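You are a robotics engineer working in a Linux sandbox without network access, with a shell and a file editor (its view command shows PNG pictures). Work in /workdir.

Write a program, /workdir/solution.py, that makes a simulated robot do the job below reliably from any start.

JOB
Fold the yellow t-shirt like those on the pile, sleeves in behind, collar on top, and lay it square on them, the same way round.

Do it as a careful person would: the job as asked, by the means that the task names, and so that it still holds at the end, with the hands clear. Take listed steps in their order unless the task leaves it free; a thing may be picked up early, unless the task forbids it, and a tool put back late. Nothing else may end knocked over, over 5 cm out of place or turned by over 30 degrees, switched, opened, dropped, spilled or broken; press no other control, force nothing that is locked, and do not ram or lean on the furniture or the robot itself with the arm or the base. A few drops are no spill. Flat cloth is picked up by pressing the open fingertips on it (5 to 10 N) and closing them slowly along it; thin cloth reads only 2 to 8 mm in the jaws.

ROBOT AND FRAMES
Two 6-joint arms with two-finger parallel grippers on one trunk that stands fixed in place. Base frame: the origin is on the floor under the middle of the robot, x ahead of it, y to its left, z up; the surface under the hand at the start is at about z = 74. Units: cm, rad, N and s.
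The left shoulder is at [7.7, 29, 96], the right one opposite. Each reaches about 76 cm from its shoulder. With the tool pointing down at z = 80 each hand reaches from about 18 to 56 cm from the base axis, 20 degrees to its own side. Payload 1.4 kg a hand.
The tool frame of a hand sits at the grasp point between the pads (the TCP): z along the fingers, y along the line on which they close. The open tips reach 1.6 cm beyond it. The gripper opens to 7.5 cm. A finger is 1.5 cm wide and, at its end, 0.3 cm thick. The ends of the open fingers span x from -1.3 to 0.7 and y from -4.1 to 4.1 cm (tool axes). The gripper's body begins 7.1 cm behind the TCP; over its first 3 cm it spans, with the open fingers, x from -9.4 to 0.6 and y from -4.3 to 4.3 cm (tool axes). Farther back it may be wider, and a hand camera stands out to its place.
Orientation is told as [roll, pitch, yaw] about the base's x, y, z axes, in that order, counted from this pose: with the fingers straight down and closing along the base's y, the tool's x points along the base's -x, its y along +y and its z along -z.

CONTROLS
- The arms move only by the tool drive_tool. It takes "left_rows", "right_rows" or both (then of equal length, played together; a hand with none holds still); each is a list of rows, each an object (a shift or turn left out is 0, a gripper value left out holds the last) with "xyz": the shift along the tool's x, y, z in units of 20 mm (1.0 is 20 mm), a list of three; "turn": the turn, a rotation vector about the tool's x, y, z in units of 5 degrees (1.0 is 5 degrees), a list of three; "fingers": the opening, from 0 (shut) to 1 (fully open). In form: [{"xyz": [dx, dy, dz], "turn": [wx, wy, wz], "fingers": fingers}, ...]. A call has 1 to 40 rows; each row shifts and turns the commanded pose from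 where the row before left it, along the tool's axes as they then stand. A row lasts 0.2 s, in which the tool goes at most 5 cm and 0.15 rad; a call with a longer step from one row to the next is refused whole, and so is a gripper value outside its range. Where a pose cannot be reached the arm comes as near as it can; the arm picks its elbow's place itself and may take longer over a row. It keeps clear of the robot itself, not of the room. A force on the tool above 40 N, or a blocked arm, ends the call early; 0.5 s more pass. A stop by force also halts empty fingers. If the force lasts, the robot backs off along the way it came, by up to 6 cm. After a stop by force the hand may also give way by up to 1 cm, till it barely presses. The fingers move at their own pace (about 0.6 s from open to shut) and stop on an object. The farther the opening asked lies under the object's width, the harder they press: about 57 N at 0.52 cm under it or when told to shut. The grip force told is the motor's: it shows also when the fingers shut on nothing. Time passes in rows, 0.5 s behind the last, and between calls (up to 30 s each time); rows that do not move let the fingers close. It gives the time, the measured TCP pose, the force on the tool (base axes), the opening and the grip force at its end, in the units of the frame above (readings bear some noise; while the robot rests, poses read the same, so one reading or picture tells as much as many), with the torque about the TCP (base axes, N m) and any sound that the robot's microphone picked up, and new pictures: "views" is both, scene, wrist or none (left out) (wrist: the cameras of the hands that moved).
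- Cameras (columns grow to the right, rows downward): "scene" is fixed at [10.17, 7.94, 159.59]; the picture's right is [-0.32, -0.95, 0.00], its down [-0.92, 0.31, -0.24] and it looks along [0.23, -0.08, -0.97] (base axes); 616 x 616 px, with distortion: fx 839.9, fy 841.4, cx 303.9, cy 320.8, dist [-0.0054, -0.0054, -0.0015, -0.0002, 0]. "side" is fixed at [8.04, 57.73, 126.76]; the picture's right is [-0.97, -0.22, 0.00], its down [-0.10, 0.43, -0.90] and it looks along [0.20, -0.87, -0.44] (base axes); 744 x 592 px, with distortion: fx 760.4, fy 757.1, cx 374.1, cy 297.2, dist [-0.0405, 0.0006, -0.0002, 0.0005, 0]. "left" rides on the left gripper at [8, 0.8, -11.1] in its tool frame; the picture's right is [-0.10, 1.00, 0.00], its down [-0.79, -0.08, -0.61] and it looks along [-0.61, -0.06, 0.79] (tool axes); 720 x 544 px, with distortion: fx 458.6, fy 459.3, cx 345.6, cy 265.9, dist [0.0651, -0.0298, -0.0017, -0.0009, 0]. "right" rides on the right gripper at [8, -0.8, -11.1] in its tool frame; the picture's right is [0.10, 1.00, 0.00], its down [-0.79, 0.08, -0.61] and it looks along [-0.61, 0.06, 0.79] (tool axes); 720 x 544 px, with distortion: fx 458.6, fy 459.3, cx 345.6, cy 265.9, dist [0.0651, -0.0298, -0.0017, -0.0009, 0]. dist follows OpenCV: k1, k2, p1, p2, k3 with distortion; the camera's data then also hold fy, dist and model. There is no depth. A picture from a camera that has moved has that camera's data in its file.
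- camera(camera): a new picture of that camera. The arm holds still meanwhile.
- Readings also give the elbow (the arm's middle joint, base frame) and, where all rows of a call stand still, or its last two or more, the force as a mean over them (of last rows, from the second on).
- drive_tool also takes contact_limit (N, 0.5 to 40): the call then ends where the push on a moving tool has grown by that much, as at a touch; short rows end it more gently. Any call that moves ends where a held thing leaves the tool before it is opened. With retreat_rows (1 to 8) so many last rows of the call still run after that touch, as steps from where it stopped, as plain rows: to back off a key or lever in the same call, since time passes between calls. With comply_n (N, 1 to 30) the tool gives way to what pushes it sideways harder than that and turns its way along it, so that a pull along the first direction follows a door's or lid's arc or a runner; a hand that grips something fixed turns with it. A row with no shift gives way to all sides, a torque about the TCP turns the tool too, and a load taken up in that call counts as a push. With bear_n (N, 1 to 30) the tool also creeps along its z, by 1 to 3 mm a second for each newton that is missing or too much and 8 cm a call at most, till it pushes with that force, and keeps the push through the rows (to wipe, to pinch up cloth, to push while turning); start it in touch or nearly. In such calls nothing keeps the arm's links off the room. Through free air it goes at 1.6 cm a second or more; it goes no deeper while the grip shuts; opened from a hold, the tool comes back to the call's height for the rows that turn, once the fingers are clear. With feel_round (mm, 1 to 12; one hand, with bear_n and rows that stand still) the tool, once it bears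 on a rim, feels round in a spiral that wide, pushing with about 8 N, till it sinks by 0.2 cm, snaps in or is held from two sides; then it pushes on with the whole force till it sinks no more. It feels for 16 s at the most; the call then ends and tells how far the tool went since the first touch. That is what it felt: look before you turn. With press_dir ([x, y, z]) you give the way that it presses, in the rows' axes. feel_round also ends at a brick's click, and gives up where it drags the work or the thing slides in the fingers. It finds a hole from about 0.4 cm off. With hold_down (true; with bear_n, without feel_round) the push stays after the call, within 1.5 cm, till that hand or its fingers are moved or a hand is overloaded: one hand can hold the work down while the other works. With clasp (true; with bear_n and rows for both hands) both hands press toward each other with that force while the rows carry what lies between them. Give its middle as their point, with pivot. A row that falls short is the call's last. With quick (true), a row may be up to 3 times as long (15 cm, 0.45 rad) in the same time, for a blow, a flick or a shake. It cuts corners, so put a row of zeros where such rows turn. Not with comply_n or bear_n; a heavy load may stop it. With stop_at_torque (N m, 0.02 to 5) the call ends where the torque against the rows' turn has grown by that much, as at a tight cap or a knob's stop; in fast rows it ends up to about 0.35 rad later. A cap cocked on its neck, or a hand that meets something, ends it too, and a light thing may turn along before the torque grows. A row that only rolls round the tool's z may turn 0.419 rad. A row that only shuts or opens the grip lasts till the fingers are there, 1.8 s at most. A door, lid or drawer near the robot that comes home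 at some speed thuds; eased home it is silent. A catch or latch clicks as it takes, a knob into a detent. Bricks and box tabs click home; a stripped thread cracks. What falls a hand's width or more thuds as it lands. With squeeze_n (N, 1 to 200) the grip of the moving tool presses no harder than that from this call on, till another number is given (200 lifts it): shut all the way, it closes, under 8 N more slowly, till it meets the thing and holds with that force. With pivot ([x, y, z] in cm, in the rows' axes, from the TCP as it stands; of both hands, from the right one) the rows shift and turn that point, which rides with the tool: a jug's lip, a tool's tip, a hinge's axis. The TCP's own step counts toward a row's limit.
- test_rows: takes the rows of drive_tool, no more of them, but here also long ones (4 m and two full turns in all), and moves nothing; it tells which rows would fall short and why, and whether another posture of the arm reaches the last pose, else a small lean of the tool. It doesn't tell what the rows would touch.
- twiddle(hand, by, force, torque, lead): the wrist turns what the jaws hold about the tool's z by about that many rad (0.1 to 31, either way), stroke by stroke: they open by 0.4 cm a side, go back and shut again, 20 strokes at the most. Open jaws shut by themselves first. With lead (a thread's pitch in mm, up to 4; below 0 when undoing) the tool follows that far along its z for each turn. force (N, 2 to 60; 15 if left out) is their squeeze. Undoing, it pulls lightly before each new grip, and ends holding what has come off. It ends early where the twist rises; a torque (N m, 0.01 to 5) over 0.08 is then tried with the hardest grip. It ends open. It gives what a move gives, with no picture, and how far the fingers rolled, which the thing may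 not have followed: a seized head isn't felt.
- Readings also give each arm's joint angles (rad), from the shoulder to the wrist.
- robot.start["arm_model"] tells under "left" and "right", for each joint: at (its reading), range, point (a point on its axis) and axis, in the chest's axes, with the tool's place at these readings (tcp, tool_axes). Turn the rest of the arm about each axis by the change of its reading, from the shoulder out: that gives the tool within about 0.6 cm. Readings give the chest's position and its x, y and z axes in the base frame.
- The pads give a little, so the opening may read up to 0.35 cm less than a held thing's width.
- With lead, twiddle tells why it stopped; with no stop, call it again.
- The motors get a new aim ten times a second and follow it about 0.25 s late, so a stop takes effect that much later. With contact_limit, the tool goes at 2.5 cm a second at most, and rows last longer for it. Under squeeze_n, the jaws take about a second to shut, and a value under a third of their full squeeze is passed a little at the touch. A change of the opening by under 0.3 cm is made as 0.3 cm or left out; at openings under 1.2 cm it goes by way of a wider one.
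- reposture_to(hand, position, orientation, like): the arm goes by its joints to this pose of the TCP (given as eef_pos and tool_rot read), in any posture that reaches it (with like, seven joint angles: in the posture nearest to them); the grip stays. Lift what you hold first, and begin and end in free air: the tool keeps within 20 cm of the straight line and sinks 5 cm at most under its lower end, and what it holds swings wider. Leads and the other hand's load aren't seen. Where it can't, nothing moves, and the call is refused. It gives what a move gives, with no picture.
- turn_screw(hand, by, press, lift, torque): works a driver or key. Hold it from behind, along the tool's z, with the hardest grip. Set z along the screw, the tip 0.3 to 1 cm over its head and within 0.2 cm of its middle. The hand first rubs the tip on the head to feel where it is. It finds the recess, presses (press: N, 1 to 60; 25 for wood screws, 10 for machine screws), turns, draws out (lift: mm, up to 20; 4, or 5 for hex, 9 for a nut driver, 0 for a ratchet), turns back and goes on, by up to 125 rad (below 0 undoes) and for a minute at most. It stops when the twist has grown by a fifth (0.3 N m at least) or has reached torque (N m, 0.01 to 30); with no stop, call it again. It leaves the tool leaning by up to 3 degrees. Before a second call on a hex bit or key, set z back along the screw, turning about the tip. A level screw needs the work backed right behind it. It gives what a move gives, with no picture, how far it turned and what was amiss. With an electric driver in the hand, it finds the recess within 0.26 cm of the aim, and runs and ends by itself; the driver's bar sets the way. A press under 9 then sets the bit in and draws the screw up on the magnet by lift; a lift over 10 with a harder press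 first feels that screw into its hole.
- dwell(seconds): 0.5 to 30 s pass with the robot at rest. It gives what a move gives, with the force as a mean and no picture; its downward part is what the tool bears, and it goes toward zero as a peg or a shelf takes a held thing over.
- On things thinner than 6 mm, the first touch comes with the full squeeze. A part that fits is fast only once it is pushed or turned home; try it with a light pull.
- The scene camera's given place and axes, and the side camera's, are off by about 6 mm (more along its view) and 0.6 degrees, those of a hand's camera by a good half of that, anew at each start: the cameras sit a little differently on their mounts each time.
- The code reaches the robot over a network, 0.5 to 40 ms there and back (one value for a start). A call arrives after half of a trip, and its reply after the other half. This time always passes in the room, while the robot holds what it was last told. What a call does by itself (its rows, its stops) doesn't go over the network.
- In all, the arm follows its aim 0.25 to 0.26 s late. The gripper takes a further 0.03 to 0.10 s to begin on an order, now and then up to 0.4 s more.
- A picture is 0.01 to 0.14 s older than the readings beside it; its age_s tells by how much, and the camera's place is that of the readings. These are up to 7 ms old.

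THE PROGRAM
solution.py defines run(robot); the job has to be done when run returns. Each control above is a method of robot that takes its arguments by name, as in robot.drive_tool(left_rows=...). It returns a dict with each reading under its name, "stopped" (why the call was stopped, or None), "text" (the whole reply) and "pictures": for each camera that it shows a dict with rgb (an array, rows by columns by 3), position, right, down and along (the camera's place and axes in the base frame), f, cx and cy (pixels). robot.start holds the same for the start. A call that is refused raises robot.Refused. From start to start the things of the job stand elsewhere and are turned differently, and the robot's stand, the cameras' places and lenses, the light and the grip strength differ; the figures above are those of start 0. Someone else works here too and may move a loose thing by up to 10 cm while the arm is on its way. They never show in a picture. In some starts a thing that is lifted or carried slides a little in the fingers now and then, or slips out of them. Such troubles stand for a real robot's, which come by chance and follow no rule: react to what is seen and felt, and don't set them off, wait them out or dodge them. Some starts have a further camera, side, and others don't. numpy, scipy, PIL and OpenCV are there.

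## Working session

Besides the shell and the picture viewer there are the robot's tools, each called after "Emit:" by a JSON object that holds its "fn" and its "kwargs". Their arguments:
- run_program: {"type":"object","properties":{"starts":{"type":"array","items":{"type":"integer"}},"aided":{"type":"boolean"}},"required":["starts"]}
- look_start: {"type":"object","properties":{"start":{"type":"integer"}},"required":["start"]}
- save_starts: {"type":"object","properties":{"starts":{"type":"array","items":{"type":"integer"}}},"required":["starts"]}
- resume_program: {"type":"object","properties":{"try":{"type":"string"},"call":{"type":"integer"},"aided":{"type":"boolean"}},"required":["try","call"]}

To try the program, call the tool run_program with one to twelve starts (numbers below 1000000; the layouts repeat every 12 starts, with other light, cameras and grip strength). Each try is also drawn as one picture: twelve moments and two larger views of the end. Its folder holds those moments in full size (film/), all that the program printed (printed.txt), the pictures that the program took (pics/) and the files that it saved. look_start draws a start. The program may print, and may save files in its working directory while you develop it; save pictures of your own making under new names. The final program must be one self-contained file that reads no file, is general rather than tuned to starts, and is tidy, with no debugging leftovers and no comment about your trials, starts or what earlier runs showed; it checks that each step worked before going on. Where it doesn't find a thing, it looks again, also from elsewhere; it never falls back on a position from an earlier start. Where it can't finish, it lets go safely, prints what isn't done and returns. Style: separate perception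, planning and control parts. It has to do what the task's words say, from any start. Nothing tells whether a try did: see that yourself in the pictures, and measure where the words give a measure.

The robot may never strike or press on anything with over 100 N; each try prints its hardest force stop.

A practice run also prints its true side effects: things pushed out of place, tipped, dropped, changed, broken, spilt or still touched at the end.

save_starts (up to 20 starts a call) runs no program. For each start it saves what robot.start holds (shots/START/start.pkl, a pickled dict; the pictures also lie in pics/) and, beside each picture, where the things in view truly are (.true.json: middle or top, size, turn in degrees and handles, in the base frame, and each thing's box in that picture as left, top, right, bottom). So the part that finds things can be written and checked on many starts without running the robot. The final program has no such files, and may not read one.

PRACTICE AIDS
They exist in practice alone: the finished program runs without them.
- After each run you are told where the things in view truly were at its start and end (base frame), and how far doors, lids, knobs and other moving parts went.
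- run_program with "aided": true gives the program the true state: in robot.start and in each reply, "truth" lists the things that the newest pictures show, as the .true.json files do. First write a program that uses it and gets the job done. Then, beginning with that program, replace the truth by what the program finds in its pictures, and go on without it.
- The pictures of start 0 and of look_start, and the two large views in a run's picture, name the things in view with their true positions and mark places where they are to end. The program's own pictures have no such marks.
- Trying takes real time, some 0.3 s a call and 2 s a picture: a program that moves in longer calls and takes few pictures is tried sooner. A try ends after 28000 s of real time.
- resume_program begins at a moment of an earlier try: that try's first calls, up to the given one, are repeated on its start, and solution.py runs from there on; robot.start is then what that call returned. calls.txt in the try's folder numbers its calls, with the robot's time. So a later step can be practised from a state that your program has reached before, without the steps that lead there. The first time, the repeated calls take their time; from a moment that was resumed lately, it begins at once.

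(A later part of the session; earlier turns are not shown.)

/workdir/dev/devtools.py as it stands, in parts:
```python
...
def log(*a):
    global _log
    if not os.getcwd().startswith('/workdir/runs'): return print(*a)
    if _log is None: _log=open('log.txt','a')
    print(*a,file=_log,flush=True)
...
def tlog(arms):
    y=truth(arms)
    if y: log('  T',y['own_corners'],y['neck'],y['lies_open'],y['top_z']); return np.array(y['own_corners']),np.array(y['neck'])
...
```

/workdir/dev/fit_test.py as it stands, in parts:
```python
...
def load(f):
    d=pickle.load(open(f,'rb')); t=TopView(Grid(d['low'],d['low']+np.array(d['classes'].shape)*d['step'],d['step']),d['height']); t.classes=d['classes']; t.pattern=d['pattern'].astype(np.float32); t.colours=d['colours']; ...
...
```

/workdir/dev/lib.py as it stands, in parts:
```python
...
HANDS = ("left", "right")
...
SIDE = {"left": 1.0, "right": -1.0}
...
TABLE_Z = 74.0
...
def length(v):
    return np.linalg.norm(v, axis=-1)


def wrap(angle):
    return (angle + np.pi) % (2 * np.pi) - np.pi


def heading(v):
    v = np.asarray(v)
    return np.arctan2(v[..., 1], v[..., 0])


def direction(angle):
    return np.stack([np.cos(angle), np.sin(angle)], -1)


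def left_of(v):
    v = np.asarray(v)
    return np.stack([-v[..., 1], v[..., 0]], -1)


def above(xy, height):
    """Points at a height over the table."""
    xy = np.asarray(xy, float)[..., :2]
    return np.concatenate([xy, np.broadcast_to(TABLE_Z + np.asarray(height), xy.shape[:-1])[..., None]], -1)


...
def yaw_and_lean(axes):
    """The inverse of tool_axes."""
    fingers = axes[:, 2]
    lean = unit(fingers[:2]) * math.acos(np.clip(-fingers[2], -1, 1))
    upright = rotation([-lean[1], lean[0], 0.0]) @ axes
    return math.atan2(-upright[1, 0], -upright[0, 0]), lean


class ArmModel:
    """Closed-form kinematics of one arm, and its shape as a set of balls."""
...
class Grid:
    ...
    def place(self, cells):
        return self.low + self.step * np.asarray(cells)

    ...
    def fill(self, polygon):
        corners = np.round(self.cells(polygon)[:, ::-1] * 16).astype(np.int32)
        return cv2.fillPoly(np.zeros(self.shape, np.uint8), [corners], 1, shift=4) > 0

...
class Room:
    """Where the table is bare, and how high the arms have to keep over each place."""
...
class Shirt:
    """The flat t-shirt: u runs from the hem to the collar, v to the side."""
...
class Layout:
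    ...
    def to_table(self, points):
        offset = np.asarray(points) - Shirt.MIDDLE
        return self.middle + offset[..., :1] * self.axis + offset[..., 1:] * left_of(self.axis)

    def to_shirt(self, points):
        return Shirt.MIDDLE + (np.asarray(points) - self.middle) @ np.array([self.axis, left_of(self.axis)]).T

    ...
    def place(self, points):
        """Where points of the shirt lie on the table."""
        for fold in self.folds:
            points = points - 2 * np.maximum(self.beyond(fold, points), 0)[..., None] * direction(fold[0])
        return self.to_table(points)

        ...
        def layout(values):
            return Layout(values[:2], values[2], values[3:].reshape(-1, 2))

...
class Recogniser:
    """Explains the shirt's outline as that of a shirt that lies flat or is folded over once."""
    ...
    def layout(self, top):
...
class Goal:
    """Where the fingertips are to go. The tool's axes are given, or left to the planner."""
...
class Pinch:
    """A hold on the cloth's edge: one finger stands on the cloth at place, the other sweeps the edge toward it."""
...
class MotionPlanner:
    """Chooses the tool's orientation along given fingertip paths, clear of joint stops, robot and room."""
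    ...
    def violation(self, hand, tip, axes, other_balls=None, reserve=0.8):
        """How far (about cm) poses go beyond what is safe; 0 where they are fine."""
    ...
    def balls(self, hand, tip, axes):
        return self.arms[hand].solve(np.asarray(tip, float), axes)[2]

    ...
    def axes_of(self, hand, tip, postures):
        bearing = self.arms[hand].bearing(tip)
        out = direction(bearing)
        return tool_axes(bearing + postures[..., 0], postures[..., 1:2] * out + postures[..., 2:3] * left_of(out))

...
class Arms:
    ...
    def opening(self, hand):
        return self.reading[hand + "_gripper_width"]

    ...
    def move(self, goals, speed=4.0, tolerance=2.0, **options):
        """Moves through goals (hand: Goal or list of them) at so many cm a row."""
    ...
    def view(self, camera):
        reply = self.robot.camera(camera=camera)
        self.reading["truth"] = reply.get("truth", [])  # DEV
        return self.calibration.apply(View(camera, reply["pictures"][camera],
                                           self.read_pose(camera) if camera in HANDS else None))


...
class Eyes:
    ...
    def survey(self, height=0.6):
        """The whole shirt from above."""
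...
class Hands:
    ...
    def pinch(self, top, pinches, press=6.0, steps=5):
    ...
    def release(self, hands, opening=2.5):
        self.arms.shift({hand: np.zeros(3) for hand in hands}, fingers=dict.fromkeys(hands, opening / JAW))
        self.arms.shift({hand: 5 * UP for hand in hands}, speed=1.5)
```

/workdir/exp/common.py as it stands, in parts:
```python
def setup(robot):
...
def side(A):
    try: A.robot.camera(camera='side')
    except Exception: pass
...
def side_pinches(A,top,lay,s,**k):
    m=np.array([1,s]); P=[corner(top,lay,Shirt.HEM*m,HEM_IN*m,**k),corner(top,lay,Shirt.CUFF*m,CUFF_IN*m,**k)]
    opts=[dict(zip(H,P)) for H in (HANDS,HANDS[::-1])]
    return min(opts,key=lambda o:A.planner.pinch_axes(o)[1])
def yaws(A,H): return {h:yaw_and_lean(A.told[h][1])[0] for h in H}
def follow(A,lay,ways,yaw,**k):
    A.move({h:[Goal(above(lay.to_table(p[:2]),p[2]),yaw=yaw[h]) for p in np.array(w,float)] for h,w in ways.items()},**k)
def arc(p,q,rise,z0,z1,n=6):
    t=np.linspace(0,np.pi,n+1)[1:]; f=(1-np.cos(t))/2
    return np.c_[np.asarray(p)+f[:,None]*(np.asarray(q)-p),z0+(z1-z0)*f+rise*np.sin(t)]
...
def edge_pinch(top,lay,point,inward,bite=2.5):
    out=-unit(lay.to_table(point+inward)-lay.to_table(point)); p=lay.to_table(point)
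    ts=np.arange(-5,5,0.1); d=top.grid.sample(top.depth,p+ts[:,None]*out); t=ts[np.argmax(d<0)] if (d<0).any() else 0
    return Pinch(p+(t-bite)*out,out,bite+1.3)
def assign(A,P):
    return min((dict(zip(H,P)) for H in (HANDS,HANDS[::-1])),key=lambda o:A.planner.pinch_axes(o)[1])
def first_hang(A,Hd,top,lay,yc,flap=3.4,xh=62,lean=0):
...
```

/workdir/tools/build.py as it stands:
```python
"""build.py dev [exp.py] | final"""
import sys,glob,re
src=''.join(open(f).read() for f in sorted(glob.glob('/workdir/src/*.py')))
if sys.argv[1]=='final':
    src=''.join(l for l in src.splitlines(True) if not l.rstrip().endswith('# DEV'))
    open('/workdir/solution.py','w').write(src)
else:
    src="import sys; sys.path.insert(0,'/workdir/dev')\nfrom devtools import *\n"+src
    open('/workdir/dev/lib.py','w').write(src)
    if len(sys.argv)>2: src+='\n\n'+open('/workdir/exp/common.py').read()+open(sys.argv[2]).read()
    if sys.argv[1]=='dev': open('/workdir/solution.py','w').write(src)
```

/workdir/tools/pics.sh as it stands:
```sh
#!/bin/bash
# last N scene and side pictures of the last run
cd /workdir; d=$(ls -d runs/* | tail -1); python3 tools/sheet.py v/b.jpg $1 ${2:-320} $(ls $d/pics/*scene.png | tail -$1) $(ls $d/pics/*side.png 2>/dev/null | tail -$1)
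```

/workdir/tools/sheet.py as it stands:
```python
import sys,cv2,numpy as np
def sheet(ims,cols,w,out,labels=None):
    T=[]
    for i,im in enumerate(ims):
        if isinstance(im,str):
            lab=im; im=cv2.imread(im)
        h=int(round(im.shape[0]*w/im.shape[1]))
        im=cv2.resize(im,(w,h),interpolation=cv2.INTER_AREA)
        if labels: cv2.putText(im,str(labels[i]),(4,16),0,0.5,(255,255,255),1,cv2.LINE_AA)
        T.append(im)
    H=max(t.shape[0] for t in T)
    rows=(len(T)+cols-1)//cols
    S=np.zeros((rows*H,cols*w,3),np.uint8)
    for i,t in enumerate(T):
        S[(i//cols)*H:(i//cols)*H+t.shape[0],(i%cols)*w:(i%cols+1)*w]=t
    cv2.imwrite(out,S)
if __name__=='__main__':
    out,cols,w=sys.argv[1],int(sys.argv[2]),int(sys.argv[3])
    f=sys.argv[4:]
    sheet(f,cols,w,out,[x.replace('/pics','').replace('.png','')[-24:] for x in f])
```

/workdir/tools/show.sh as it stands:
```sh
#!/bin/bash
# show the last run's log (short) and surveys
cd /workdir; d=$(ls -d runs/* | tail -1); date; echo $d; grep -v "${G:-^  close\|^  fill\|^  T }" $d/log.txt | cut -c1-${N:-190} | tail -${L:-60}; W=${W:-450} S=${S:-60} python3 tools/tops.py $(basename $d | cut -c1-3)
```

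```bash
cd /workdir; G="^  fill\|^  gap" W=400 S=50 L=42 N=130 tools/show.sh; tools/pics.sh 5
```

```text
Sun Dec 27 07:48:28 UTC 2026
runs/029_start2
t=263.1 (11s) l:[ 49.7 27.7 110.8] e[-0.3 0.3 -0.2] 1.5d F[-2. -1. -2.] w0.25 r:[ 49.3 -4. 110.5] e[-0.5 -0.4 -0.3] 1.3d F[-3. -2.
t=263.8 (2s) l:[ 50.  28.3 111. ] e[-0.  0.2 -0. ] 1.9d F[-2. 0. -2.] w0.25 r:[ 49.5 -4.6 110.2] e[-0.3 -0.4 -0.5] 1.2d F[4. 3. 2.
t=264.5 (1s) l:[ 49.9 28.8 110.8] e[-0.1 0.1 -0.2] 1.7d F[ 0. -1. 2.] w0.25 r:[ 49.5 -5.2 110.3] e[-0.2 -0.3 -0.5] 1.3d F[4. 3. 3.
t=265.4 (2s) l:[ 49.9 29.1 110.6] e[-0.2 -0.1 -0.4] 1.8d F[ 1. -2. -1.] w0.25 r:[ 49.5 -5.5 110.4] e[-0.2 -0. -0.4] 1.5d F[3. 2. 2
t=266.1 (2s) l:[ 49.8 29.4 110.7] e[-0.2 -0.4 -0.4] 2.0d F[ 0. -2. 0.] w0.25 r:[ 49.5 -5.9 110.5] e[-0.2 0.2 -0.3] 2.1d F[4. 5. 2.
t=266.8 (2s) l:[ 49.9 29.8 110.7] e[-0.2 -0.6 -0.3] 2.0d F[-1. -4. -2.] w0.25 r:[ 49.5 -6.1 110.5] e[-0.2 0.6 -0.2] 2.0d F[3. 5. 3
t=270.6 (15s) l:[25.8 29.6 92.7] e[-0.2 -0.5 -0.4] 1.8d F[ 2. -2. -0.] w0.25 r:[26. -5.6 92.8] e[-0.  0.5 -0.3] 1.7d F[2. 2. 0.] w
  T [[27.5, 29.3, 89.7], [26.9, 29.5, 75.0], [29.5, 3.0, 74.5], [28.5, 1.3, 81.6]] [23.9, -6.8, 85.8] 0.23 94.3
t=273.2 (12s) l:[37. 29.9 81.9] e[-0. -0.2 -0.2] 1.7d F[-3. -2. -1.] w0.25 r:[37.2 -5.4 81.9] e[ 0.2 0.6 -0.2] 2.0d F[-3. 1. -0.] 
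  T [[38.4, 29.1, 78.9], [26.6, 29.5, 74.1], [29.4, 3.0, 74.4], [34.6, 2.8, 74.1]] [30.5, -6.9, 77.5] 0.47 83.8
t=275.2 (13s) l:[45.6 29.8 75.9] e[-0.4 -0.3 -0.3] 1.8d F[ 4. -3. -0.] w0.25 r:[45.7 -5.6 76. ] e[-0.3 0.4 -0.2] 1.5d F[ 4. 4. -1.
  T [[46.4, 28.6, 74.3], [28.2, 29.3, 74.2], [30.8, 2.2, 74.6], [36.4, 0.7, 74.3]] [36.5, -7.3, 74.4] 0.61 77.8
{'left': array([-12.,  -0.]), 'right': array([-3.7, 14.1])}
t=278.4 (20s) l:[ 50.1 29.7 109.9] e[ 0.1 -0.4 -0.1] 1.9d F[-3. -2. -2.] w0.25 r:[ 49.8 -5.8 109.6] e[-0.2 0.2 -0.4] 0.9d F[-0. 3.
t=282.1 (16s) l:[25.8 29.7 94.2] e[-0.2 -0.4 -0.4] 1.9d F[ 2. -3. 0.] w0.25 r:[26. -5.5 94.4] e[-0.  0.5 -0.2] 1.8d F[2. 2. 0.] w0
  T [[27.0, 28.9, 91.5], [23.1, 29.4, 76.1], [34.2, 2.4, 74.7], [27.5, 1.3, 82.7]] [23.8, -6.8, 87.4] 0.23 95.8
t=284.6 (11s) l:[36.9 29.9 83.3] e[-0.1 -0.2 -0.3] 1.4d F[-3. -1. -0.] w0.25 r:[37.5 -5.2 83.3] e[ 0.3 0.6 -0.2] 2.0d F[-4. 1. -1.
  T [[38.1, 29.1, 80.6], [23.0, 29.5, 75.1], [34.2, 2.3, 74.6], [34.0, 2.0, 75.4]] [31.8, -6.8, 77.9] 0.49 85.2
t=286.6 (9s) l:[45.6 29.7 75.9] e[-0.4 -0.4 -0.3] 1.8d F[ 4. -3. -1.] w0.25 r:[45.6 -5.8 76. ] e[-0.4 0.3 -0.2] 1.3d F[ 4. 4. -1.]
  T [[46.5, 28.6, 74.3], [26.2, 29.2, 75.0], [35.1, 2.5, 74.1], [36.0, 0.3, 74.4]] [36.5, -7.6, 74.2] 0.69 77.8
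{'left': array([-12.,  -0.]), 'right': array([-3.7, 14.1])}
t=290.1 (16s) l:[ 50.2 29.8 109.7] e[ 0.2 -0.3 -0.3] 1.4d F[ 4. -1. 2.] w0.25 r:[ 49.8 -5.7 109.7] e[-0.2 0.4 -0.3] 1.0d F[ 0. 2. 
t=293.9 (13s) l:[25.8 29.6 92.5] e[-0.1 -0.4 -0.6] 1.8d F[ 2. -4. 0.] w0.25 r:[26.1 -5.9 93. ] e[ 0.1 0.2 -0.1] 1.2d F[2. 3. 0.] w
  T [[27.1, 28.8, 89.9], [26.5, 29.3, 74.7], [35.8, 1.5, 74.8], [27.4, 1.1, 81.6]] [23.6, -7.2, 86.1] 0.24 94.1
t=296.7 (10s) l:[40.4 29.9 81.7] e[ 0.4 -0.2 -0.4] 2.0d F[-3. -2. -1.] w0.25 r:[40.1 -5.5 82.1] e[0.1 0.5 0. ] 1.4d F[-3. 1. 1.] w
  T [[41.5, 28.8, 79.0], [26.5, 29.6, 74.2], [35.8, 1.4, 74.6], [36.3, 1.1, 74.8]] [33.5, -7.2, 77.0] 0.54 83.6
t=298.3 (7s) l:[45.9 29.9 76.2] e[-0.1 -0.2 -0. ] 1.4d F[-4. -1. 1.] w0.25 r:[46. -5.6 76.5] e[-0.  0.4 0.3] 1.3d F[-1. 2. 1.] w0.
  T [[46.9, 28.8, 74.3], [27.3, 29.5, 75.1], [36.2, 1.5, 74.2], [37.3, 0.2, 74.5]] [37.0, -7.5, 74.2] 0.64 78.1
{'left': array([-12.,  -0.]), 'right': array([-3.7, 14.1])}
t=301.5 (16s) l:[ 50.3 29.7 109.8] e[ 0.3 -0.4 -0.2] 1.4d F[-1. -3. -2.] w0.25 r:[ 49.8 -5.7 109.5] e[-0.2 0.4 -0.5] 1.1d F[-0. 3.
t=305.1 (15s) l:[25.9 29.7 95.2] e[-0.1 -0.4 -0.4] 1.6d F[ 2. -2. 0.] w0.25 r:[26.1 -5.7 95.5] e[ 0.1 0.4 -0.1] 1.2d F[ 2. 3. -0.]
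  T [[27.5, 29.5, 92.5], [22.0, 29.6, 77.1], [31.9, 2.1, 74.7], [27.3, 1.3, 84.0]] [23.5, -7.0, 88.5] 0.23 96.8
t=307.6 (10s) l:[37. 29.9 84.3] e[-0. -0.2 -0.3] 1.3d F[-3. -2. 0.] w0.25 r:[37.1 -5.5 84.7] e[0.1 0.6 0.1] 1.5d F[-3. 1. -1.] w0.
  T [[38.2, 29.1, 81.7], [25.1, 29.8, 75.2], [31.8, 2.1, 74.6], [36.6, 1.7, 74.1]] [32.2, -7.1, 78.8] 0.5 86.2
t=309.9 (11s) l:[45.7 29.8 75.9] e[-0.3 -0.3 -0.3] 1.7d F[-0. -3. 0.] w0.25 r:[45.8 -5.7 76. ] e[-0.2 0.4 -0.2] 1.3d F[ 4. 4. -1.]
  T [[46.8, 28.8, 74.3], [27.7, 29.5, 75.0], [31.9, 2.1, 74.3], [38.4, 1.2, 74.1]] [36.9, -7.7, 74.2] 0.71 77.7
{'left': array([-12.,  -0.]), 'right': array([-3.7, 14.1])}
t=310.9 (6s) l:[45.9 30.4 75.7] e[-0.1 0.3 -0.5] 0.8d F[ 5. -0. -1.] w2.54 r:[46.1 -6.2 75.9] e[ 0.1 -0.1 -0.3] 0.2d F[-2. -1. -0.
t=312.2 (3s) l:[46.3 30.3 80.4] e[ 0.2 0.2 -0.6] 1.0d F[ 1. 0. -1.] w2.54 r:[46.2 -6.2 80.5] e[ 0.2 -0.2 -0.7] 0.4d F[ 1. 0. -1.] 
t=316.1 (2s) l:[28.2 44.2 99.6] e[ 0.2 0.2 -0.4] 0.8d F[-0. -0. -1.] w7.47 r:[ 28.2 -44.  99.9] e[ 0.2 -0. -0.1] 1.4d F[-2. 1. -2.
  T [[46.8, 29.0, 74.4], [27.4, 29.7, 75.0], [32.0, 2.2, 74.4], [38.7, 2.4, 74.1]] [38.6, -6.3, 74.2] 0.7 77.3
  SURVEY 2 area 873 t 316.1
```

View /workdir/v/b.jpg

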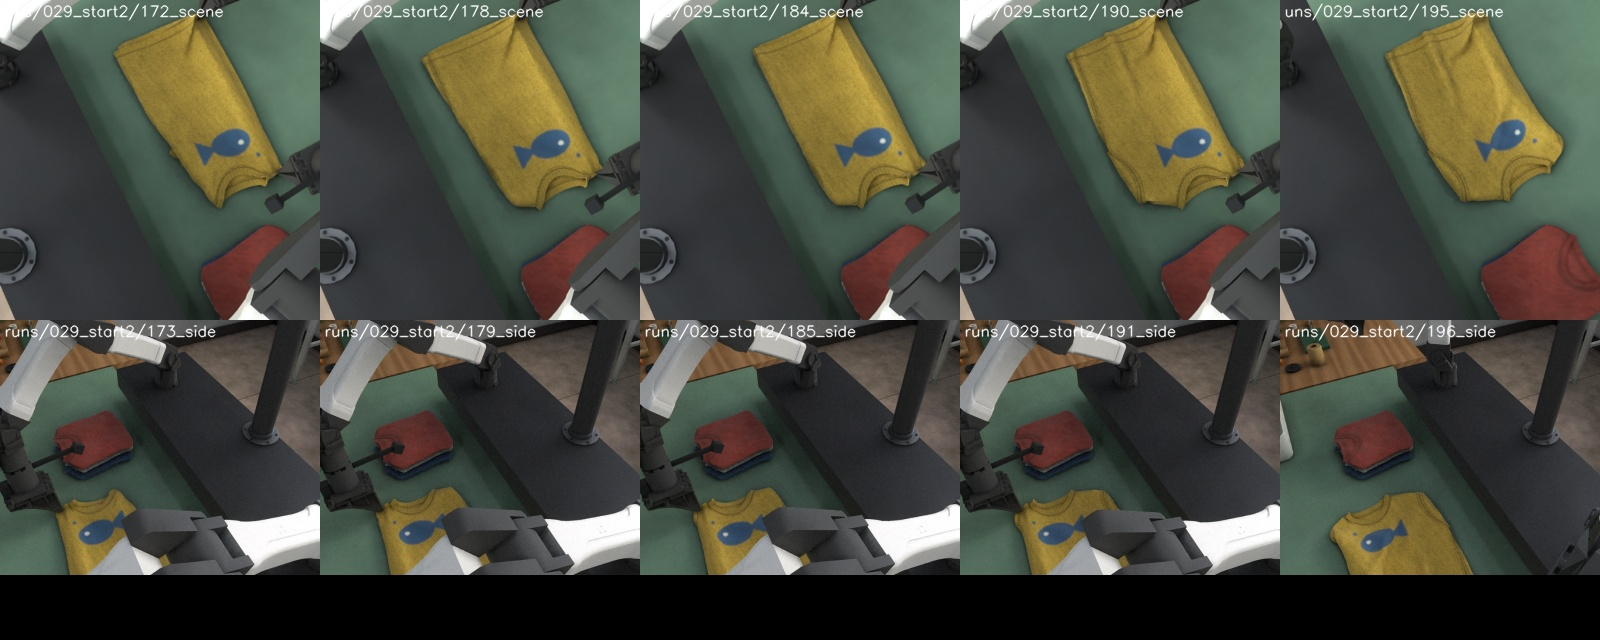

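```bash
cd /workdir; python3 -c "
import sys;sys.path.insert(0,'dev')
from lib import *
S=pickle.load(open('shots/0/start.pkl','rb'));print(np.degrees(ArmModel(S,'right').range))"
cat >> exp/common.py <<'EOF'
def first_fold(A,Hd,top,lay,x0,yc,flap=4.2):
    go,pin=first_hang(A,Hd,top,lay,yc,flap=flap,xh=x0+36)
    go((x0+36,32),(x0+6,3.5),(x0,2.0),speed=3); Hd.release(pin)
def far_fold(A,Hd,top,lay,width=17.0):
    s=max((1,-1),key=lambda s:lay.place(Shirt.CUFF*[1,s])[0]); pin=side_pinches(A,top,lay,s,inset=2.4); Hd.pinch(top,pin); hem,cuff=pin
    L=lay.to_shirt(top.points); near=[np.percentile(s*L[abs(L[:,0]-u)<3,1],0.5) for u in (4,26)]; log('  near',near)
    yaw=yaws(A,pin); P={h:lay.to_shirt(p.place) for h,p in pin.items()}; log(P); A.view('scene'); tlog(A)
    M={h:np.array([p[0],(2*(n+width)+a)*s-p[1]]) for (h,p),a,n in zip(P.items(),(-0.5,1.0),near)}; log(M)
    ways={hem:arc(P[hem],M[hem],2.5,1,2.0),cuff:arc(P[cuff],M[cuff],8,1,3.0)}
    A.move({h:[Goal(above(lay.to_table(p[:2]),p[2]),yaw=yaw[h],lean=np.array([0.6,0])) for p in w] for h,w in ways.items()},speed=2.5); A.view('scene'); side(A); tlog(A); Hd.release(pin)
def half_one(A,Hd,top,lay,hand):
    L=lay.to_shirt(top.points); m=L[L[:,0]<6]; lo,hi=np.percentile(m[:,1],[1,99]); m=L[abs(L[:,0]-28)<3]; v1=np.mean(np.percentile(m[:,1],[1,99])); end=np.percentile(L[abs(L[:,1]-v1)<2,0],99.5); log('  strip',lo,hi,v1,end)
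    pin={hand:edge_pinch(top,lay,np.array([0,(lo+hi)/2]),np.array([1.,0]))}; Hd.pinch(top,pin)
    p=lay.to_shirt(pin[hand].place); follow(A,lay,{hand:arc(p,(end-3.5,v1),12,1,3.0,n=8)},yaws(A,pin),speed=2.5); A.view('scene'); side(A); Hd.release(pin)
def carry(A,Hd,top,d,pile,c):
    L=(top.points-top.centre)@np.array([d,left_of(d)]).T; v=np.mean(np.percentile(L[:,1],[1,99])); u0,u1=np.percentile(L[abs(L[:,1]-v)<2,0],[0.5,99.5]); log('  packet',u1-u0,np.ptp(np.percentile(L[:,1],[1,99])))
    p=Pinch(top.centre+(u1-3.3)*d+v*left_of(d),d,4.6,1.0); Hd.pinch(top,{'right':p}); n=u1-u0-3.3
    yaw=yaws(A,['right'])['right']; y2=yaw+wrap(c-heading(-d)); C=direction(c); foot=pile-(u1-u0)/2*C
    A.move({'right':[Goal(above(p.place-d*n*(1-np.cos(t)),1+n*np.sin(t)),yaw=yaw) for t in (0.4,0.8,1.2,1.57)]+[Goal(above(p.place-d*n,n+12),yaw=yaw)]},speed=2.5); A.view('scene'); side(A); tlog(A)
    A.move({'right':[Goal(above(foot+C,n+12),yaw=y2)]},speed=2.5); A.view('scene'); side(A); tlog(A)
    A.move({'right':[Goal(above(foot+C*(1+(n-1)*np.cos(t)),7+n*np.sin(t)*(1-0.12*np.sin(2*t))),yaw=y2) for t in (1.57,1.2,0.8)]},speed=2); A.view('scene'); side(A); tlog(A)
    A.move({'right':[Goal(above(foot+C*n,8.5),yaw=y2)]},speed=2); A.view('scene'); side(A); tlog(A); log(np.degrees([y2,yaw_and_lean(A.told['right'][1])[0]]))
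    Hd.release(['right'])
EOF
cat > exp/e5.py <<'EOF'
def main(robot):
    A,E,Hd,room=setup(robot); R=Recogniser()
    top=E.survey(); lay=R.layout(top); log(lay)
    first_fold(A,Hd,top,lay,27,13)
    top=E.survey(); lay=R.layout(top); log(lay)
    far_fold(A,Hd,top,lay)
    top=E.survey(); side(A)
    half_one(A,Hd,top,lay,'left')
    top=E.survey(1.5); side(A)
    carry(A,Hd,top,lay.axis,np.array([31.5,-24.2]),np.radians(4))
    top=E.survey(7.5); side(A)
EOF
python3 tools/build.py dev exp/e5.py
```

```text
[[-148.  173.]
 [ -88.  118.]
 [   2.  175.]
 [ -88.   88.]
 [   2.  178.]
 [-118.  118.]]
```

Emit:
{"fn": "resume_program", "kwargs": {"try": "019_start2", "call": 120, "aided": true}}

```text
start 2: the program ran to its end; ended at 377 s after 83 calls; force stops 0; side effects: none; picture: runs/030_start2/film.png
truly, at the start (base frame, cm): yellow t-shirt middle [36.7, 1.5, 76.2], its own corners (two of the hem, then the upper outer ends) [[32.2, -4.2, 75.7], [31.8, -1.0, 74.1], [37.6, -1.3, 74.1], [29.4, 10.5, 74.1]], the middle of its top edge [39.8, 3.7, 74.4], 23% lying open; folded red t-shirt middle [31.5, -24.2, 79.1], turned -86.0 degrees; folded white t-shirt middle [31.4, -24.6, 77.0], turned -85.0 degrees; folded blue t-shirt middle [32.0, -24.2, 75.0], turned -88.0 degrees
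truly, at the end (base frame, cm): yellow t-shirt middle [24.3, -22.3, 80.2], its own corners (two of the hem, then the upper outer ends) [[15.7, -11.2, 74.2], [22.1, -12.9, 74.4], [23.2, -30.8, 80.7], [18.2, -19.5, 82.7]], the middle of its top edge [37.9, -26.1, 81.1], 32% lying open; folded red t-shirt middle [31.5, -24.2, 79.1], turned -86.0 degrees; folded white t-shirt middle [31.4, -24.6, 77.0], turned -85.0 degrees; folded blue t-shirt middle [32.0, -24.2, 75.0], turned -88.0 degrees
```

```bash
cd /workdir; G="^  fill\|^  gap\|^t=" W=320 S=48 L=42 N=150 tools/show.sh; tools/pics.sh 6 266
```

```text
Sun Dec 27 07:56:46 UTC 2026
runs/030_start2
resumed /workdir/runs/019_start2/cmd.jsonl
  T [[46.9, 31.2, 74.2], [21.9, 27.5, 75.2], [25.0, -1.1, 75.1], [57.7, 5.0, 74.4]] [37.3, -6.6, 74.2] 0.9 77.2
  SURVEY 1 area 1131 t 242.7
Layout(middle=array([35.4, 11.8]), turn=4.813192517731773, folds=array([[ 4.7, 14.8]]), misfit=0.34140602097013684)
  side at [14.499999999999977, 14.499999999999977]
  pinch {'left': (array([43.9, 29.8]), 3.0, array([0., 0.])), 'right': (array([47. , -0.3]), 4.0, array([12. ,  0.8]))} 0.07
  close left [ 0.8 -0.4] 0.7
  close right [-0.6 -1.2] 0.58
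  g 30.299999999999965
  violation 0.01
  T [[30.5, 29.5, 74.6], [45.4, 29.2, 74.2], [53.4, 1.0, 74.9], [36.7, 1.5, 74.8]] [33.2, -6.9, 74.2] 0.73 76.8
  SURVEY 2 area 910 t 279.3
Layout(middle=array([32.7, 11.3]), turn=4.658279039677295, folds=array([[4.8, 8.2]]), misfit=0.4277539835141811)
  pinch {'left': (array([45.5, 28.3]), -51.0, array([0., 0.])), 'right': (array([51.9,  2.9]), 74.0, array([ 8.1, 28.9]))} 0.38
  close left [ 0.9 -0.1] 0.72
  close right [-1.5 -0.6] 0.11
  near [-8.61052869551497, -7.7766257724139]
{'left': array([ 1.3, 11.9]), 'right': array([26.4, 19.6])}
  T [[30.8, 29.5, 74.7], [45.4, 29.1, 74.8], [53.2, 2.0, 75.1], [37.4, 1.8, 74.9]] [34.0, -6.6, 74.2] 0.73 76.7
{'left': array([1.3, 4.4]), 'right': array([26.4, -0.2])}
  T [[30.4, 29.6, 74.7], [37.3, 29.1, 75.3], [32.1, 4.3, 76.4], [37.5, 1.8, 74.6]] [34.0, -6.6, 74.2] 0.49 79.4
  T [[30.4, 29.5, 74.7], [37.7, 29.1, 75.1], [32.7, 5.0, 76.3], [37.4, 1.8, 74.6]] [34.0, -6.6, 74.2] 0.5 79.1
  SURVEY 3 area 630 t 306.0
  strip -8.579184257383297 7.058257624201597 0.9410514533108905 36.362525150608406
  pinch {'left': (array([32.9, 29.4]), -7.0, array([0., 0.]))} 0.01
  close left [0.4 0.3] 0.32
  T [[25.9, 5.3, 75.4], [31.6, 5.6, 78.8], [32.8, 5.1, 75.6], [37.5, 1.8, 74.6]] [34.0, -6.6, 74.2] 0.33 79.1
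  SURVEY 4 area 396 t 326.6
  packet 23.935374016157525 17.072373069784256
  pinch {'right': (array([32.3, -2.9]), 3.0, array([0., 0.]))} 0.06
  close right [-0.8 -0.3] 0.38
  T [[24.7, 21.8, 74.2], [32.2, 16.4, 76.6], [38.4, 20.5, 87.0], [35.8, 21.9, 88.6]] [35.0, 16.5, 105.5] 0.18 106.4
  violation 1.12
  T [[16.3, -11.1, 74.2], [22.3, -12.0, 76.2], [24.3, -31.9, 85.9], [18.7, -17.6, 89.4]] [20.6, -26.7, 107.4] 0.22 108.2
  violation 0.68
  T [[15.7, -11.2, 74.2], [22.1, -12.8, 74.4], [23.2, -30.9, 80.7], [17.5, -19.7, 81.4]] [33.2, -26.2, 94.0] 0.28 95.0
  T [[15.7, -11.2, 74.2], [22.1, -12.9, 74.4], [23.3, -30.8, 80.7], [18.4, -19.6, 82.8]] [38.9, -26.0, 82.3] 0.32 85.1
[-79.4 -64.3]
  T [[15.7, -11.2, 74.2], [22.1, -12.9, 74.4], [23.2, -30.8, 80.7], [18.2, -19.5, 82.7]] [37.9, -26.1, 81.1] 0.32 84.7
  SURVEY 5 area 360 t 377.0
```

View /workdir/v/a.jpg

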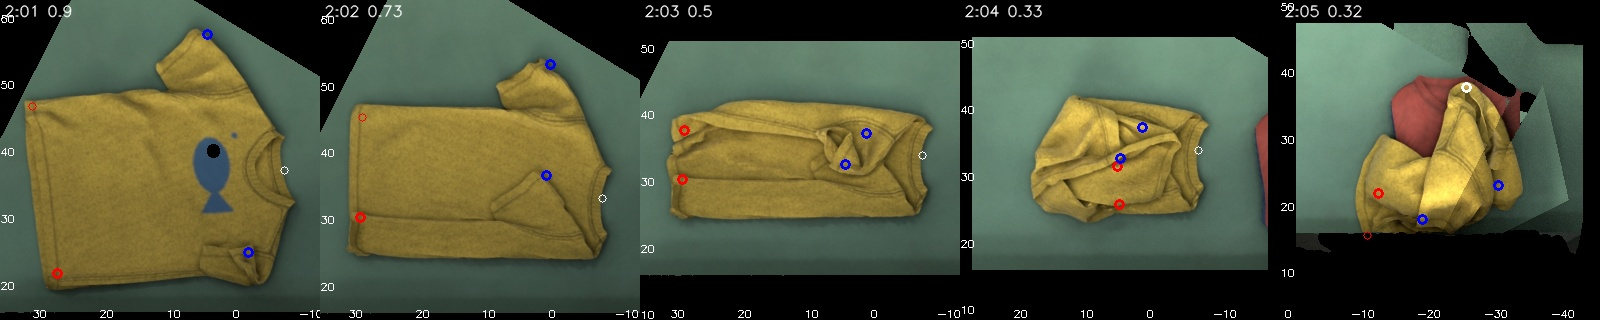

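View /workdir/v/b.jpg

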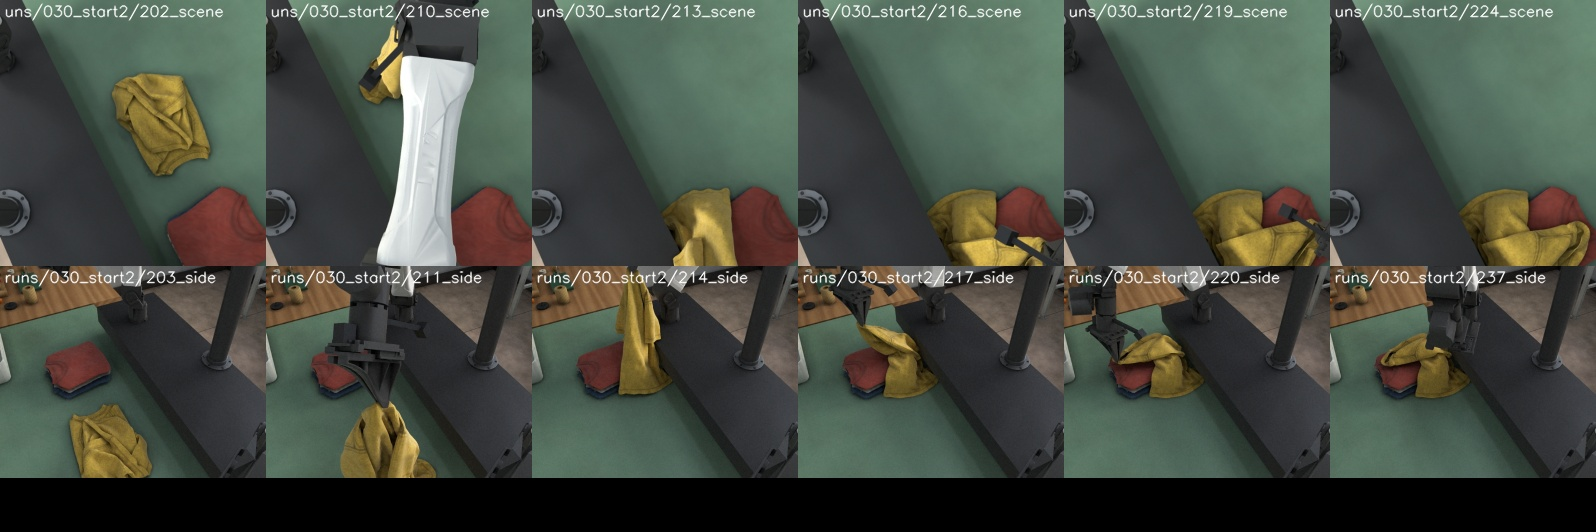

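```bash
cd /workdir; d=runs/030_start2; sed -n '/SURVEY 3/,/SURVEY 4/p' $d/log.txt | cut -c1-170; ls $d/pics | grep png | tr '\n' ' '; python3 tools/sheet.py v/b.jpg 4 400 $(ls $d/pics/*scene.png | sed -n '5,9p' | tail -4) $(ls $d/pics/*side.png | head -4)
```

```text
  SURVEY 3 area 630 t 306.0
  strip -8.579184257383297 7.058257624201597 0.9410514533108905 36.362525150608406
  pinch {'left': (array([32.9, 29.4]), -7.0, array([0., 0.]))} 0.01
t=309.1 (5s) l:[32.8 31.5 78.7] e[-0.2 0.2 -0.1] 1.1d F[-3. 0. 0.] w7.47  
t=309.8 (1s) l:[33.1 31.5 78.6] e[ 0.1 0.2 -0.2] 0.6d F[-0. -0. 1.] w7.47  
  close left [0.4 0.3] 0.32
t=311.0 (2s) l:[32.7 31.1 76.6] e[ 0.  0.2 -0.2] 0.8d F[-1. 1. 1.] w3.75  
t=315.1 (16s) l:[32.8 29.7 74.4] e[0.3 0.6 0. ] 1.8d F[-1. 3. 8.] w0.22  
t=320.6 (23s) l:[33.1 -2.2 76.9] e[ 0.3 0.4 -0.1] 0.8d F[-2. 3. 1.] w0.22  
t=321.5 (6s) l:[33.3 -2.4 76.8] e[ 0.5 0.2 -0.2] 0.4d F[-2. 3. 1.] w2.51  
t=322.9 (5s) l:[33.5 -2.7 81.3] e[ 0.5 -0.1 -0.5] 0.4d F[ 1. -0. -2.] w2.51  
t=326.6 (5s) l:[28.4 43.9 99.9] e[ 0.4 -0.1 -0.1] 1.0d F[-1. -1. -1.] w7.5  
  T [[25.9, 5.3, 75.4], [31.6, 5.6, 78.8], [32.8, 5.1, 75.6], [37.5, 1.8, 74.6]] [34.0, -6.6, 74.2] 0.33 79.1
  SURVEY 4 area 396 t 326.6
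151_scene.png 152_scene.png 155_left.png 156_right.png 173_scene.png 176_left.png 177_right.png 182_scene.png 184_scene.png 185_side.png 189_scene.png 190_side.png 193_left.png 197_scene.png 198_side.png 202_scene.png 203_side.png 206_right.png 210_scene.png 211_side.png 213_scene.png 214_side.png 216_scene.png 217_side.png 219_scene.png 220_side.png 224_scene.png 227_right.png 230_right.png 233_right.png 236_right.png 237_side.png 
```

View /workdir/v/b.jpg

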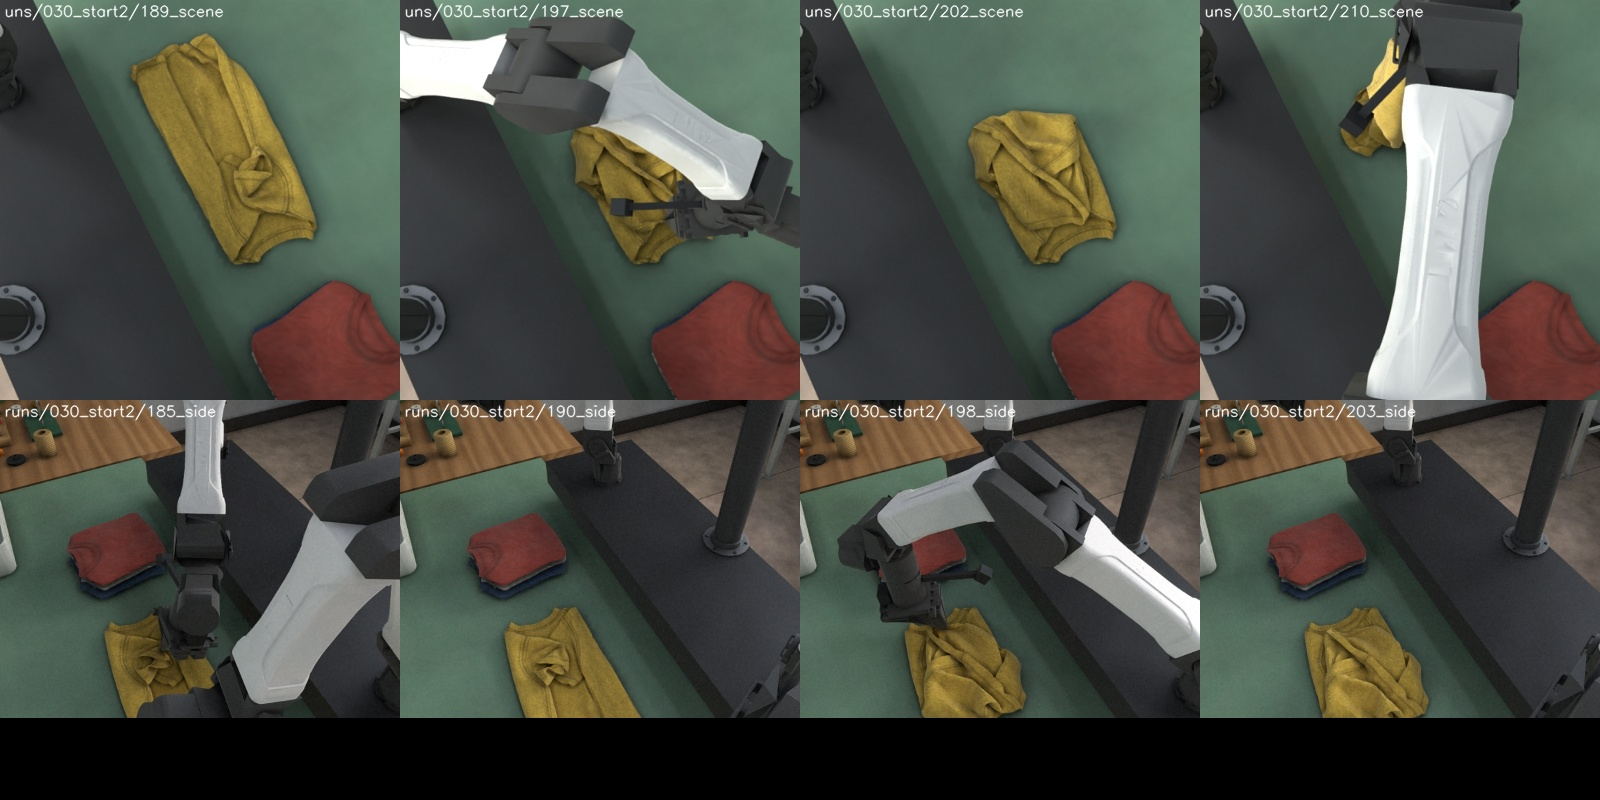

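```bash
cd /workdir; cat > dev/reach.py <<'EOF'
import sys;sys.path.insert(0,'/workdir/dev')
from lib import *
PILES={0:(37.9,-35.3,-109),1:(33.9,-22,-93),2:(31.5,-24.2,-86),3:(40.1,-31.5,-122),4:(36.3,-36.4,-85),5:(29.7,-39.1,-88),6:(50,-23.7,-111),7:(32.5,-25.4,-91),8:(47.6,-25.7,-97),9:(43.4,-25.6,-90),10:(51.7,-7.2,-61),11:(59.1,-8.7,-27)}
def make(n):
    S=pickle.load(open(f'/workdir/shots/{n}/start.pkl','rb')); M={h:ArmModel(S,h) for h in HANDS}; room=Room(); room.heights=np.full(room.GRID.shape,TABLE_Z); room.margin=room.heights*0+9
    x,y,t=PILES[n]; c=np.radians(t+90); C=direction(c); P=np.array([x,y]); room.heights[room.GRID.fill(np.array([P+a*11*C+b*10*left_of(C) for a,b in((1,1),(1,-1),(-1,-1),(-1,1))]))]=TABLE_Z+6
    return MotionPlanner(M,room),P,c,C
if __name__=='__main__':
  pl,*_=make(0); print(pl.arms['left'].links,pl.arms['left'].wrist)
  for h in (8.5,15,23):
    print(h,[ (r,round(float(pl.violation('left',above(pl.arms['left'].base+r*direction(-0.9),h),pl.axes_of('left',above(pl.arms['left'].base+r*direction(-0.9),h),pl.POSTURES)).min()),1)) for r in (70,71,72,73,74,75,76)])
  for n in range(12):
    pl,P,c,C=make(n); o=f'{n:2d}'
    for s,z in ((-8,8.5),(-7,21),(0,8.5),(4,8.5),(7.5,8.5),(9,22)):
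        tips={h:above(P+s*C+SIDE[h]*6.3*left_of(C),z) for h in HANDS}; opt={}
        for h in HANDS:
            ax=pl.axes_of(h,tips[h],pl.POSTURES); cl=ax[:,:,1]
            cost=5*pl.violation(h,tips[h],ax)+2*(cl[:,:2]@C)**2+0.3*(1+ax[:,2,2])+0.5*(ax[:,:2,2]@C)**2; k=cost.argsort()[:150]; opt[h]=(ax[k],cost[k],pl.balls(h,tips[h],ax[k]),pl.violation(h,tips[h],ax[k]))
        r=ArmModel.BALLS[:,4]; ap=cdist(opt['left'][2].reshape(-1,3),opt['right'][2].reshape(-1,3)).reshape(150,len(r),150,len(r)); ap=(ap-r-r[:,None,None]).min((1,3))
        cost=opt['left'][1][:,None]+opt['right'][1]+5*np.maximum(3.5-ap,0); i,j=np.unravel_index(cost.argmin(),cost.shape)
        f=lambda a:f"{np.degrees(np.arccos(-a[2,2])):2.0f}/{np.degrees(np.arcsin(abs(a[:2,1]@C))):2.0f}"
        o+=f" | v{opt['left'][3][i]+opt['right'][3][j]+max(3.5-ap[i,j],0):3.1f} L{f(opt['left'][0][i])} R{f(opt['right'][0][j])}"
    print(o)
EOF
python3 tools/build.py lib; python3 dev/reach.py
```

```text
(26.396753588272933, 25.224174912175027, 7.406259480295789) [ -4.4  -0.  -16.6]
8.5 [(70, 0.0), (71, 0.0), (72, 0.0), (73, 0.0), (74, 0.0), (75, 0.0), (76, 0.0)]
15 [(70, 0.0), (71, 0.0), (72, 0.0), (73, 0.0), (74, 0.0), (75, 0.0), (76, 0.0)]
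23 [(70, 0.0), (71, 0.0), (72, 0.0), (73, 0.0), (74, 0.0), (75, 0.0), (76, 0.0)]
 0 | v0.0 L46/ 3 R 4/ 2 | v0.0 L52/ 5 R 4/ 2 | v0.0 L59/ 6 R 4/ 2 | v0.0 L62/ 3 R 4/ 1 | v0.0 L69/ 1 R 4/ 1 | v0.0 L81/ 9 R12/ 1
 1 | v0.0 L 4/ 3 R15/ 7 | v0.0 L24/ 1 R 4/ 6 | v0.0 L12/ 4 R15/ 6 | v0.0 L24/ 7 R 4/ 6 | v0.0 L31/ 6 R 4/ 5 | v0.0 L39/ 7 R 4/ 5
 2 | v0.0 L12/ 0 R15/ 7 | v0.0 L12/ 1 R15/ 7 | v0.0 L12/ 7 R15/ 4 | v0.0 L24/ 2 R 4/ 4 | v0.0 L20/ 1 R 4/ 4 | v0.0 L39/ 0 R 4/ 4
 3 | v0.0 L46/ 4 R 4/ 4 | v0.0 L52/ 7 R 4/ 5 | v0.0 L59/ 4 R 4/ 5 | v0.0 L66/ 0 R 4/ 2 | v0.0 L69/ 6 R 4/ 1 | v0.0 L81/10 R18/ 1
 4 | v0.0 L39/ 1 R 4/ 5 | v0.0 L39/ 2 R 4/ 4 | v0.0 L36/ 2 R 4/ 3 | v0.0 L46/ 7 R 4/ 5 | v0.0 L44/ 5 R 4/ 7 | v0.0 L54/ 8 R18/ 7
 5 | v0.0 L39/ 1 R 4/ 2 | v0.0 L39/ 0 R 4/ 0 | v0.0 L46/ 3 R 4/ 5 | v0.0 L39/ 7 R 4/ 1 | v0.0 L46/ 7 R 4/ 2 | v0.0 L54/ 6 R 4/ 3
 6 | v0.0 L31/ 2 R 4/ 3 | v0.0 L52/ 6 R 4/ 4 | v0.0 L46/ 5 R 4/ 7 | v0.0 L66/ 0 R 4/ 5 | v0.0 L69/ 6 R 4/ 3 | v0.0 L77/ 0 R24/ 5
 7 | v0.0 L12/ 6 R15/ 4 | v0.0 L12/ 7 R15/ 4 | v0.0 L24/ 0 R 4/ 3 | v0.0 L20/ 1 R 4/ 2 | v0.0 L31/ 4 R 4/ 2 | v0.0 L36/ 1 R 4/ 2
 8 | v0.0 L31/ 5 R 4/ 5 | v0.0 L39/ 8 R 4/ 5 | v0.0 L52/ 3 R 4/ 4 | v0.0 L59/ 5 R 4/ 4 | v0.0 L66/ 6 R 4/ 4 | v0.0 L74/ 1 R20/ 3
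 9 | v0.0 L24/ 1 R 4/ 4 | v0.0 L39/ 1 R 4/ 4 | v0.0 L39/ 4 R 4/ 3 | v0.0 L39/ 6 R 4/ 3 | v0.0 L46/ 5 R 4/ 2 | v0.0 L54/ 2 R20/ 2
10 | v0.0 L 4/ 1 R15/ 4 | v0.0 L20/ 1 R12/ 4 | v0.0 L24/ 5 R12/ 5 | v0.0 L24/ 1 R20/ 5 | v0.0 L24/ 2 R28/ 5 | v0.0 L39/ 0 R44/ 3
11 | v0.0 L39/ 3 R20/ 8 | v0.0 L62/ 0 R28/ 6 | v0.0 L54/ 3 R36/ 6 | v0.0 L60/ 3 R36/ 4 | v0.0 L68/ 1 R44/ 5 | v0.0 L31/ 2 R60/12
```

```bash
cd /workdir; cat >> exp/common.py <<'EOF'
class Hold:
    def __init__(s,A,Hd,top,pin):
        Hd.pinch(top,pin); s.A=A; s.yaw=yaws(A,HANDS); d=pin['left'].place-pin['right'].place; s.g=length(d); s.line=heading(d); s.mid=(pin['left'].place+pin['right'].place)/2; s.h=s.line-np.pi/2
        log('  HOLD',round(s.g,1),[A.opening(h) for h in HANDS])
    def lane(s,origin,h=0.): s.mid=np.array(origin,float); s.h=h; return s
    def go(s,*w,speed=2.5):
        F=direction(s.h); tw=wrap(s.h+np.pi/2-s.line)
        s.A.move({h:[Goal(above(s.mid+x*F+SIDE[h]*s.g/2*left_of(F),z),yaw=s.yaw[h]+tw) for x,z in w] for h in HANDS},speed=speed)
    def stretch(s): s.g=stretch(s.A,s.g+6,step=0.6,lag=0.9)-1.2
def snap(A): A.view('scene'); side(A); tlog(A)
def fold_pinches(A,top,lay,s,inset):
    e=[lay.to_shirt(edge_pinch(top,lay,np.array([u,9.*s]),np.array([0,-s]),0).place)[1]*s for u in (3,29)]; log('  side at',e)
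    return assign(A,[edge_pinch(top,lay,np.array([0,(e[0]-inset)*s]),np.array([1.,0])),edge_pinch(top,lay,np.array([35,(e[1]-inset)*s]),np.array([-1.,0]))])
EOF
cat > exp/e6.py <<'EOF'
def main(robot):
    A,E,Hd,room=setup(robot); R=Recogniser()
    top=E.survey(); lay=R.layout(top); log(lay)
    first_fold(A,Hd,top,lay,28,13)
    top=E.survey(); lay=R.layout(top); log(lay)
    s=min((1,-1),key=lambda s:lay.to_table(Shirt.CUFF*[1,s])[0])
    H=Hold(A,Hd,top,fold_pinches(A,top,lay,s,1.6)).lane((46,12)); L=21.3
    for k,(ex,dx) in enumerate(((5.5,0),(5.5,3),(4,0),(4,2),(3,0))):
        H.go((-4,12),(6,33),speed=3)
        if k==0: H.stretch()
        z=L-ex; H.go((8,30),(0,L-7),(-12,L-7),(-18,z)); tlog(A)
        H.go((-17,z-1),(-12+dx,z-6),(-8+dx,z-10),(0,2.5)); snap(A)
    Hd.release(HANDS)
    top=E.survey(); side(A)
EOF
python3 tools/build.py dev exp/e6.py
```

```text
(no output)
```

Emit:
{"fn": "resume_program", "kwargs": {"try": "019_start2", "call": 120, "aided": true}}

```text
start 2: the program ran to its end; ended at 360 s after 61 calls; force stops 0; side effects: none; picture: runs/031_start2/film.png
truly, at the start (base frame, cm): yellow t-shirt middle [36.7, 1.5, 76.2], its own corners (two of the hem, then the upper outer ends) [[32.2, -4.2, 75.7], [31.8, -1.0, 74.1], [37.6, -1.3, 74.1], [29.4, 10.5, 74.1]], the middle of its top edge [39.8, 3.7, 74.4], 23% lying open; folded red t-shirt middle [31.5, -24.2, 79.1], turned -86.0 degrees; folded white t-shirt middle [31.4, -24.6, 77.0], turned -85.0 degrees; folded blue t-shirt middle [32.0, -24.2, 75.0], turned -88.0 degrees
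truly, at the end (base frame, cm): yellow t-shirt middle [41.6, 7.6, 74.8], its own corners (two of the hem, then the upper outer ends) [[51.0, 29.5, 74.2], [35.0, 24.7, 74.1], [41.5, -2.8, 74.7], [40.0, 0.7, 74.8]], the middle of its top edge [45.9, -9.2, 74.2], 59% lying open; folded red t-shirt middle [31.5, -24.2, 79.1], turned -86.0 degrees; folded white t-shirt middle [31.4, -24.6, 77.0], turned -85.0 degrees; folded blue t-shirt middle [32.0, -24.2, 75.0], turned -88.0 degrees; twine spool middle [35.8, -79.5, 77.7], turned -90.0 degrees
```

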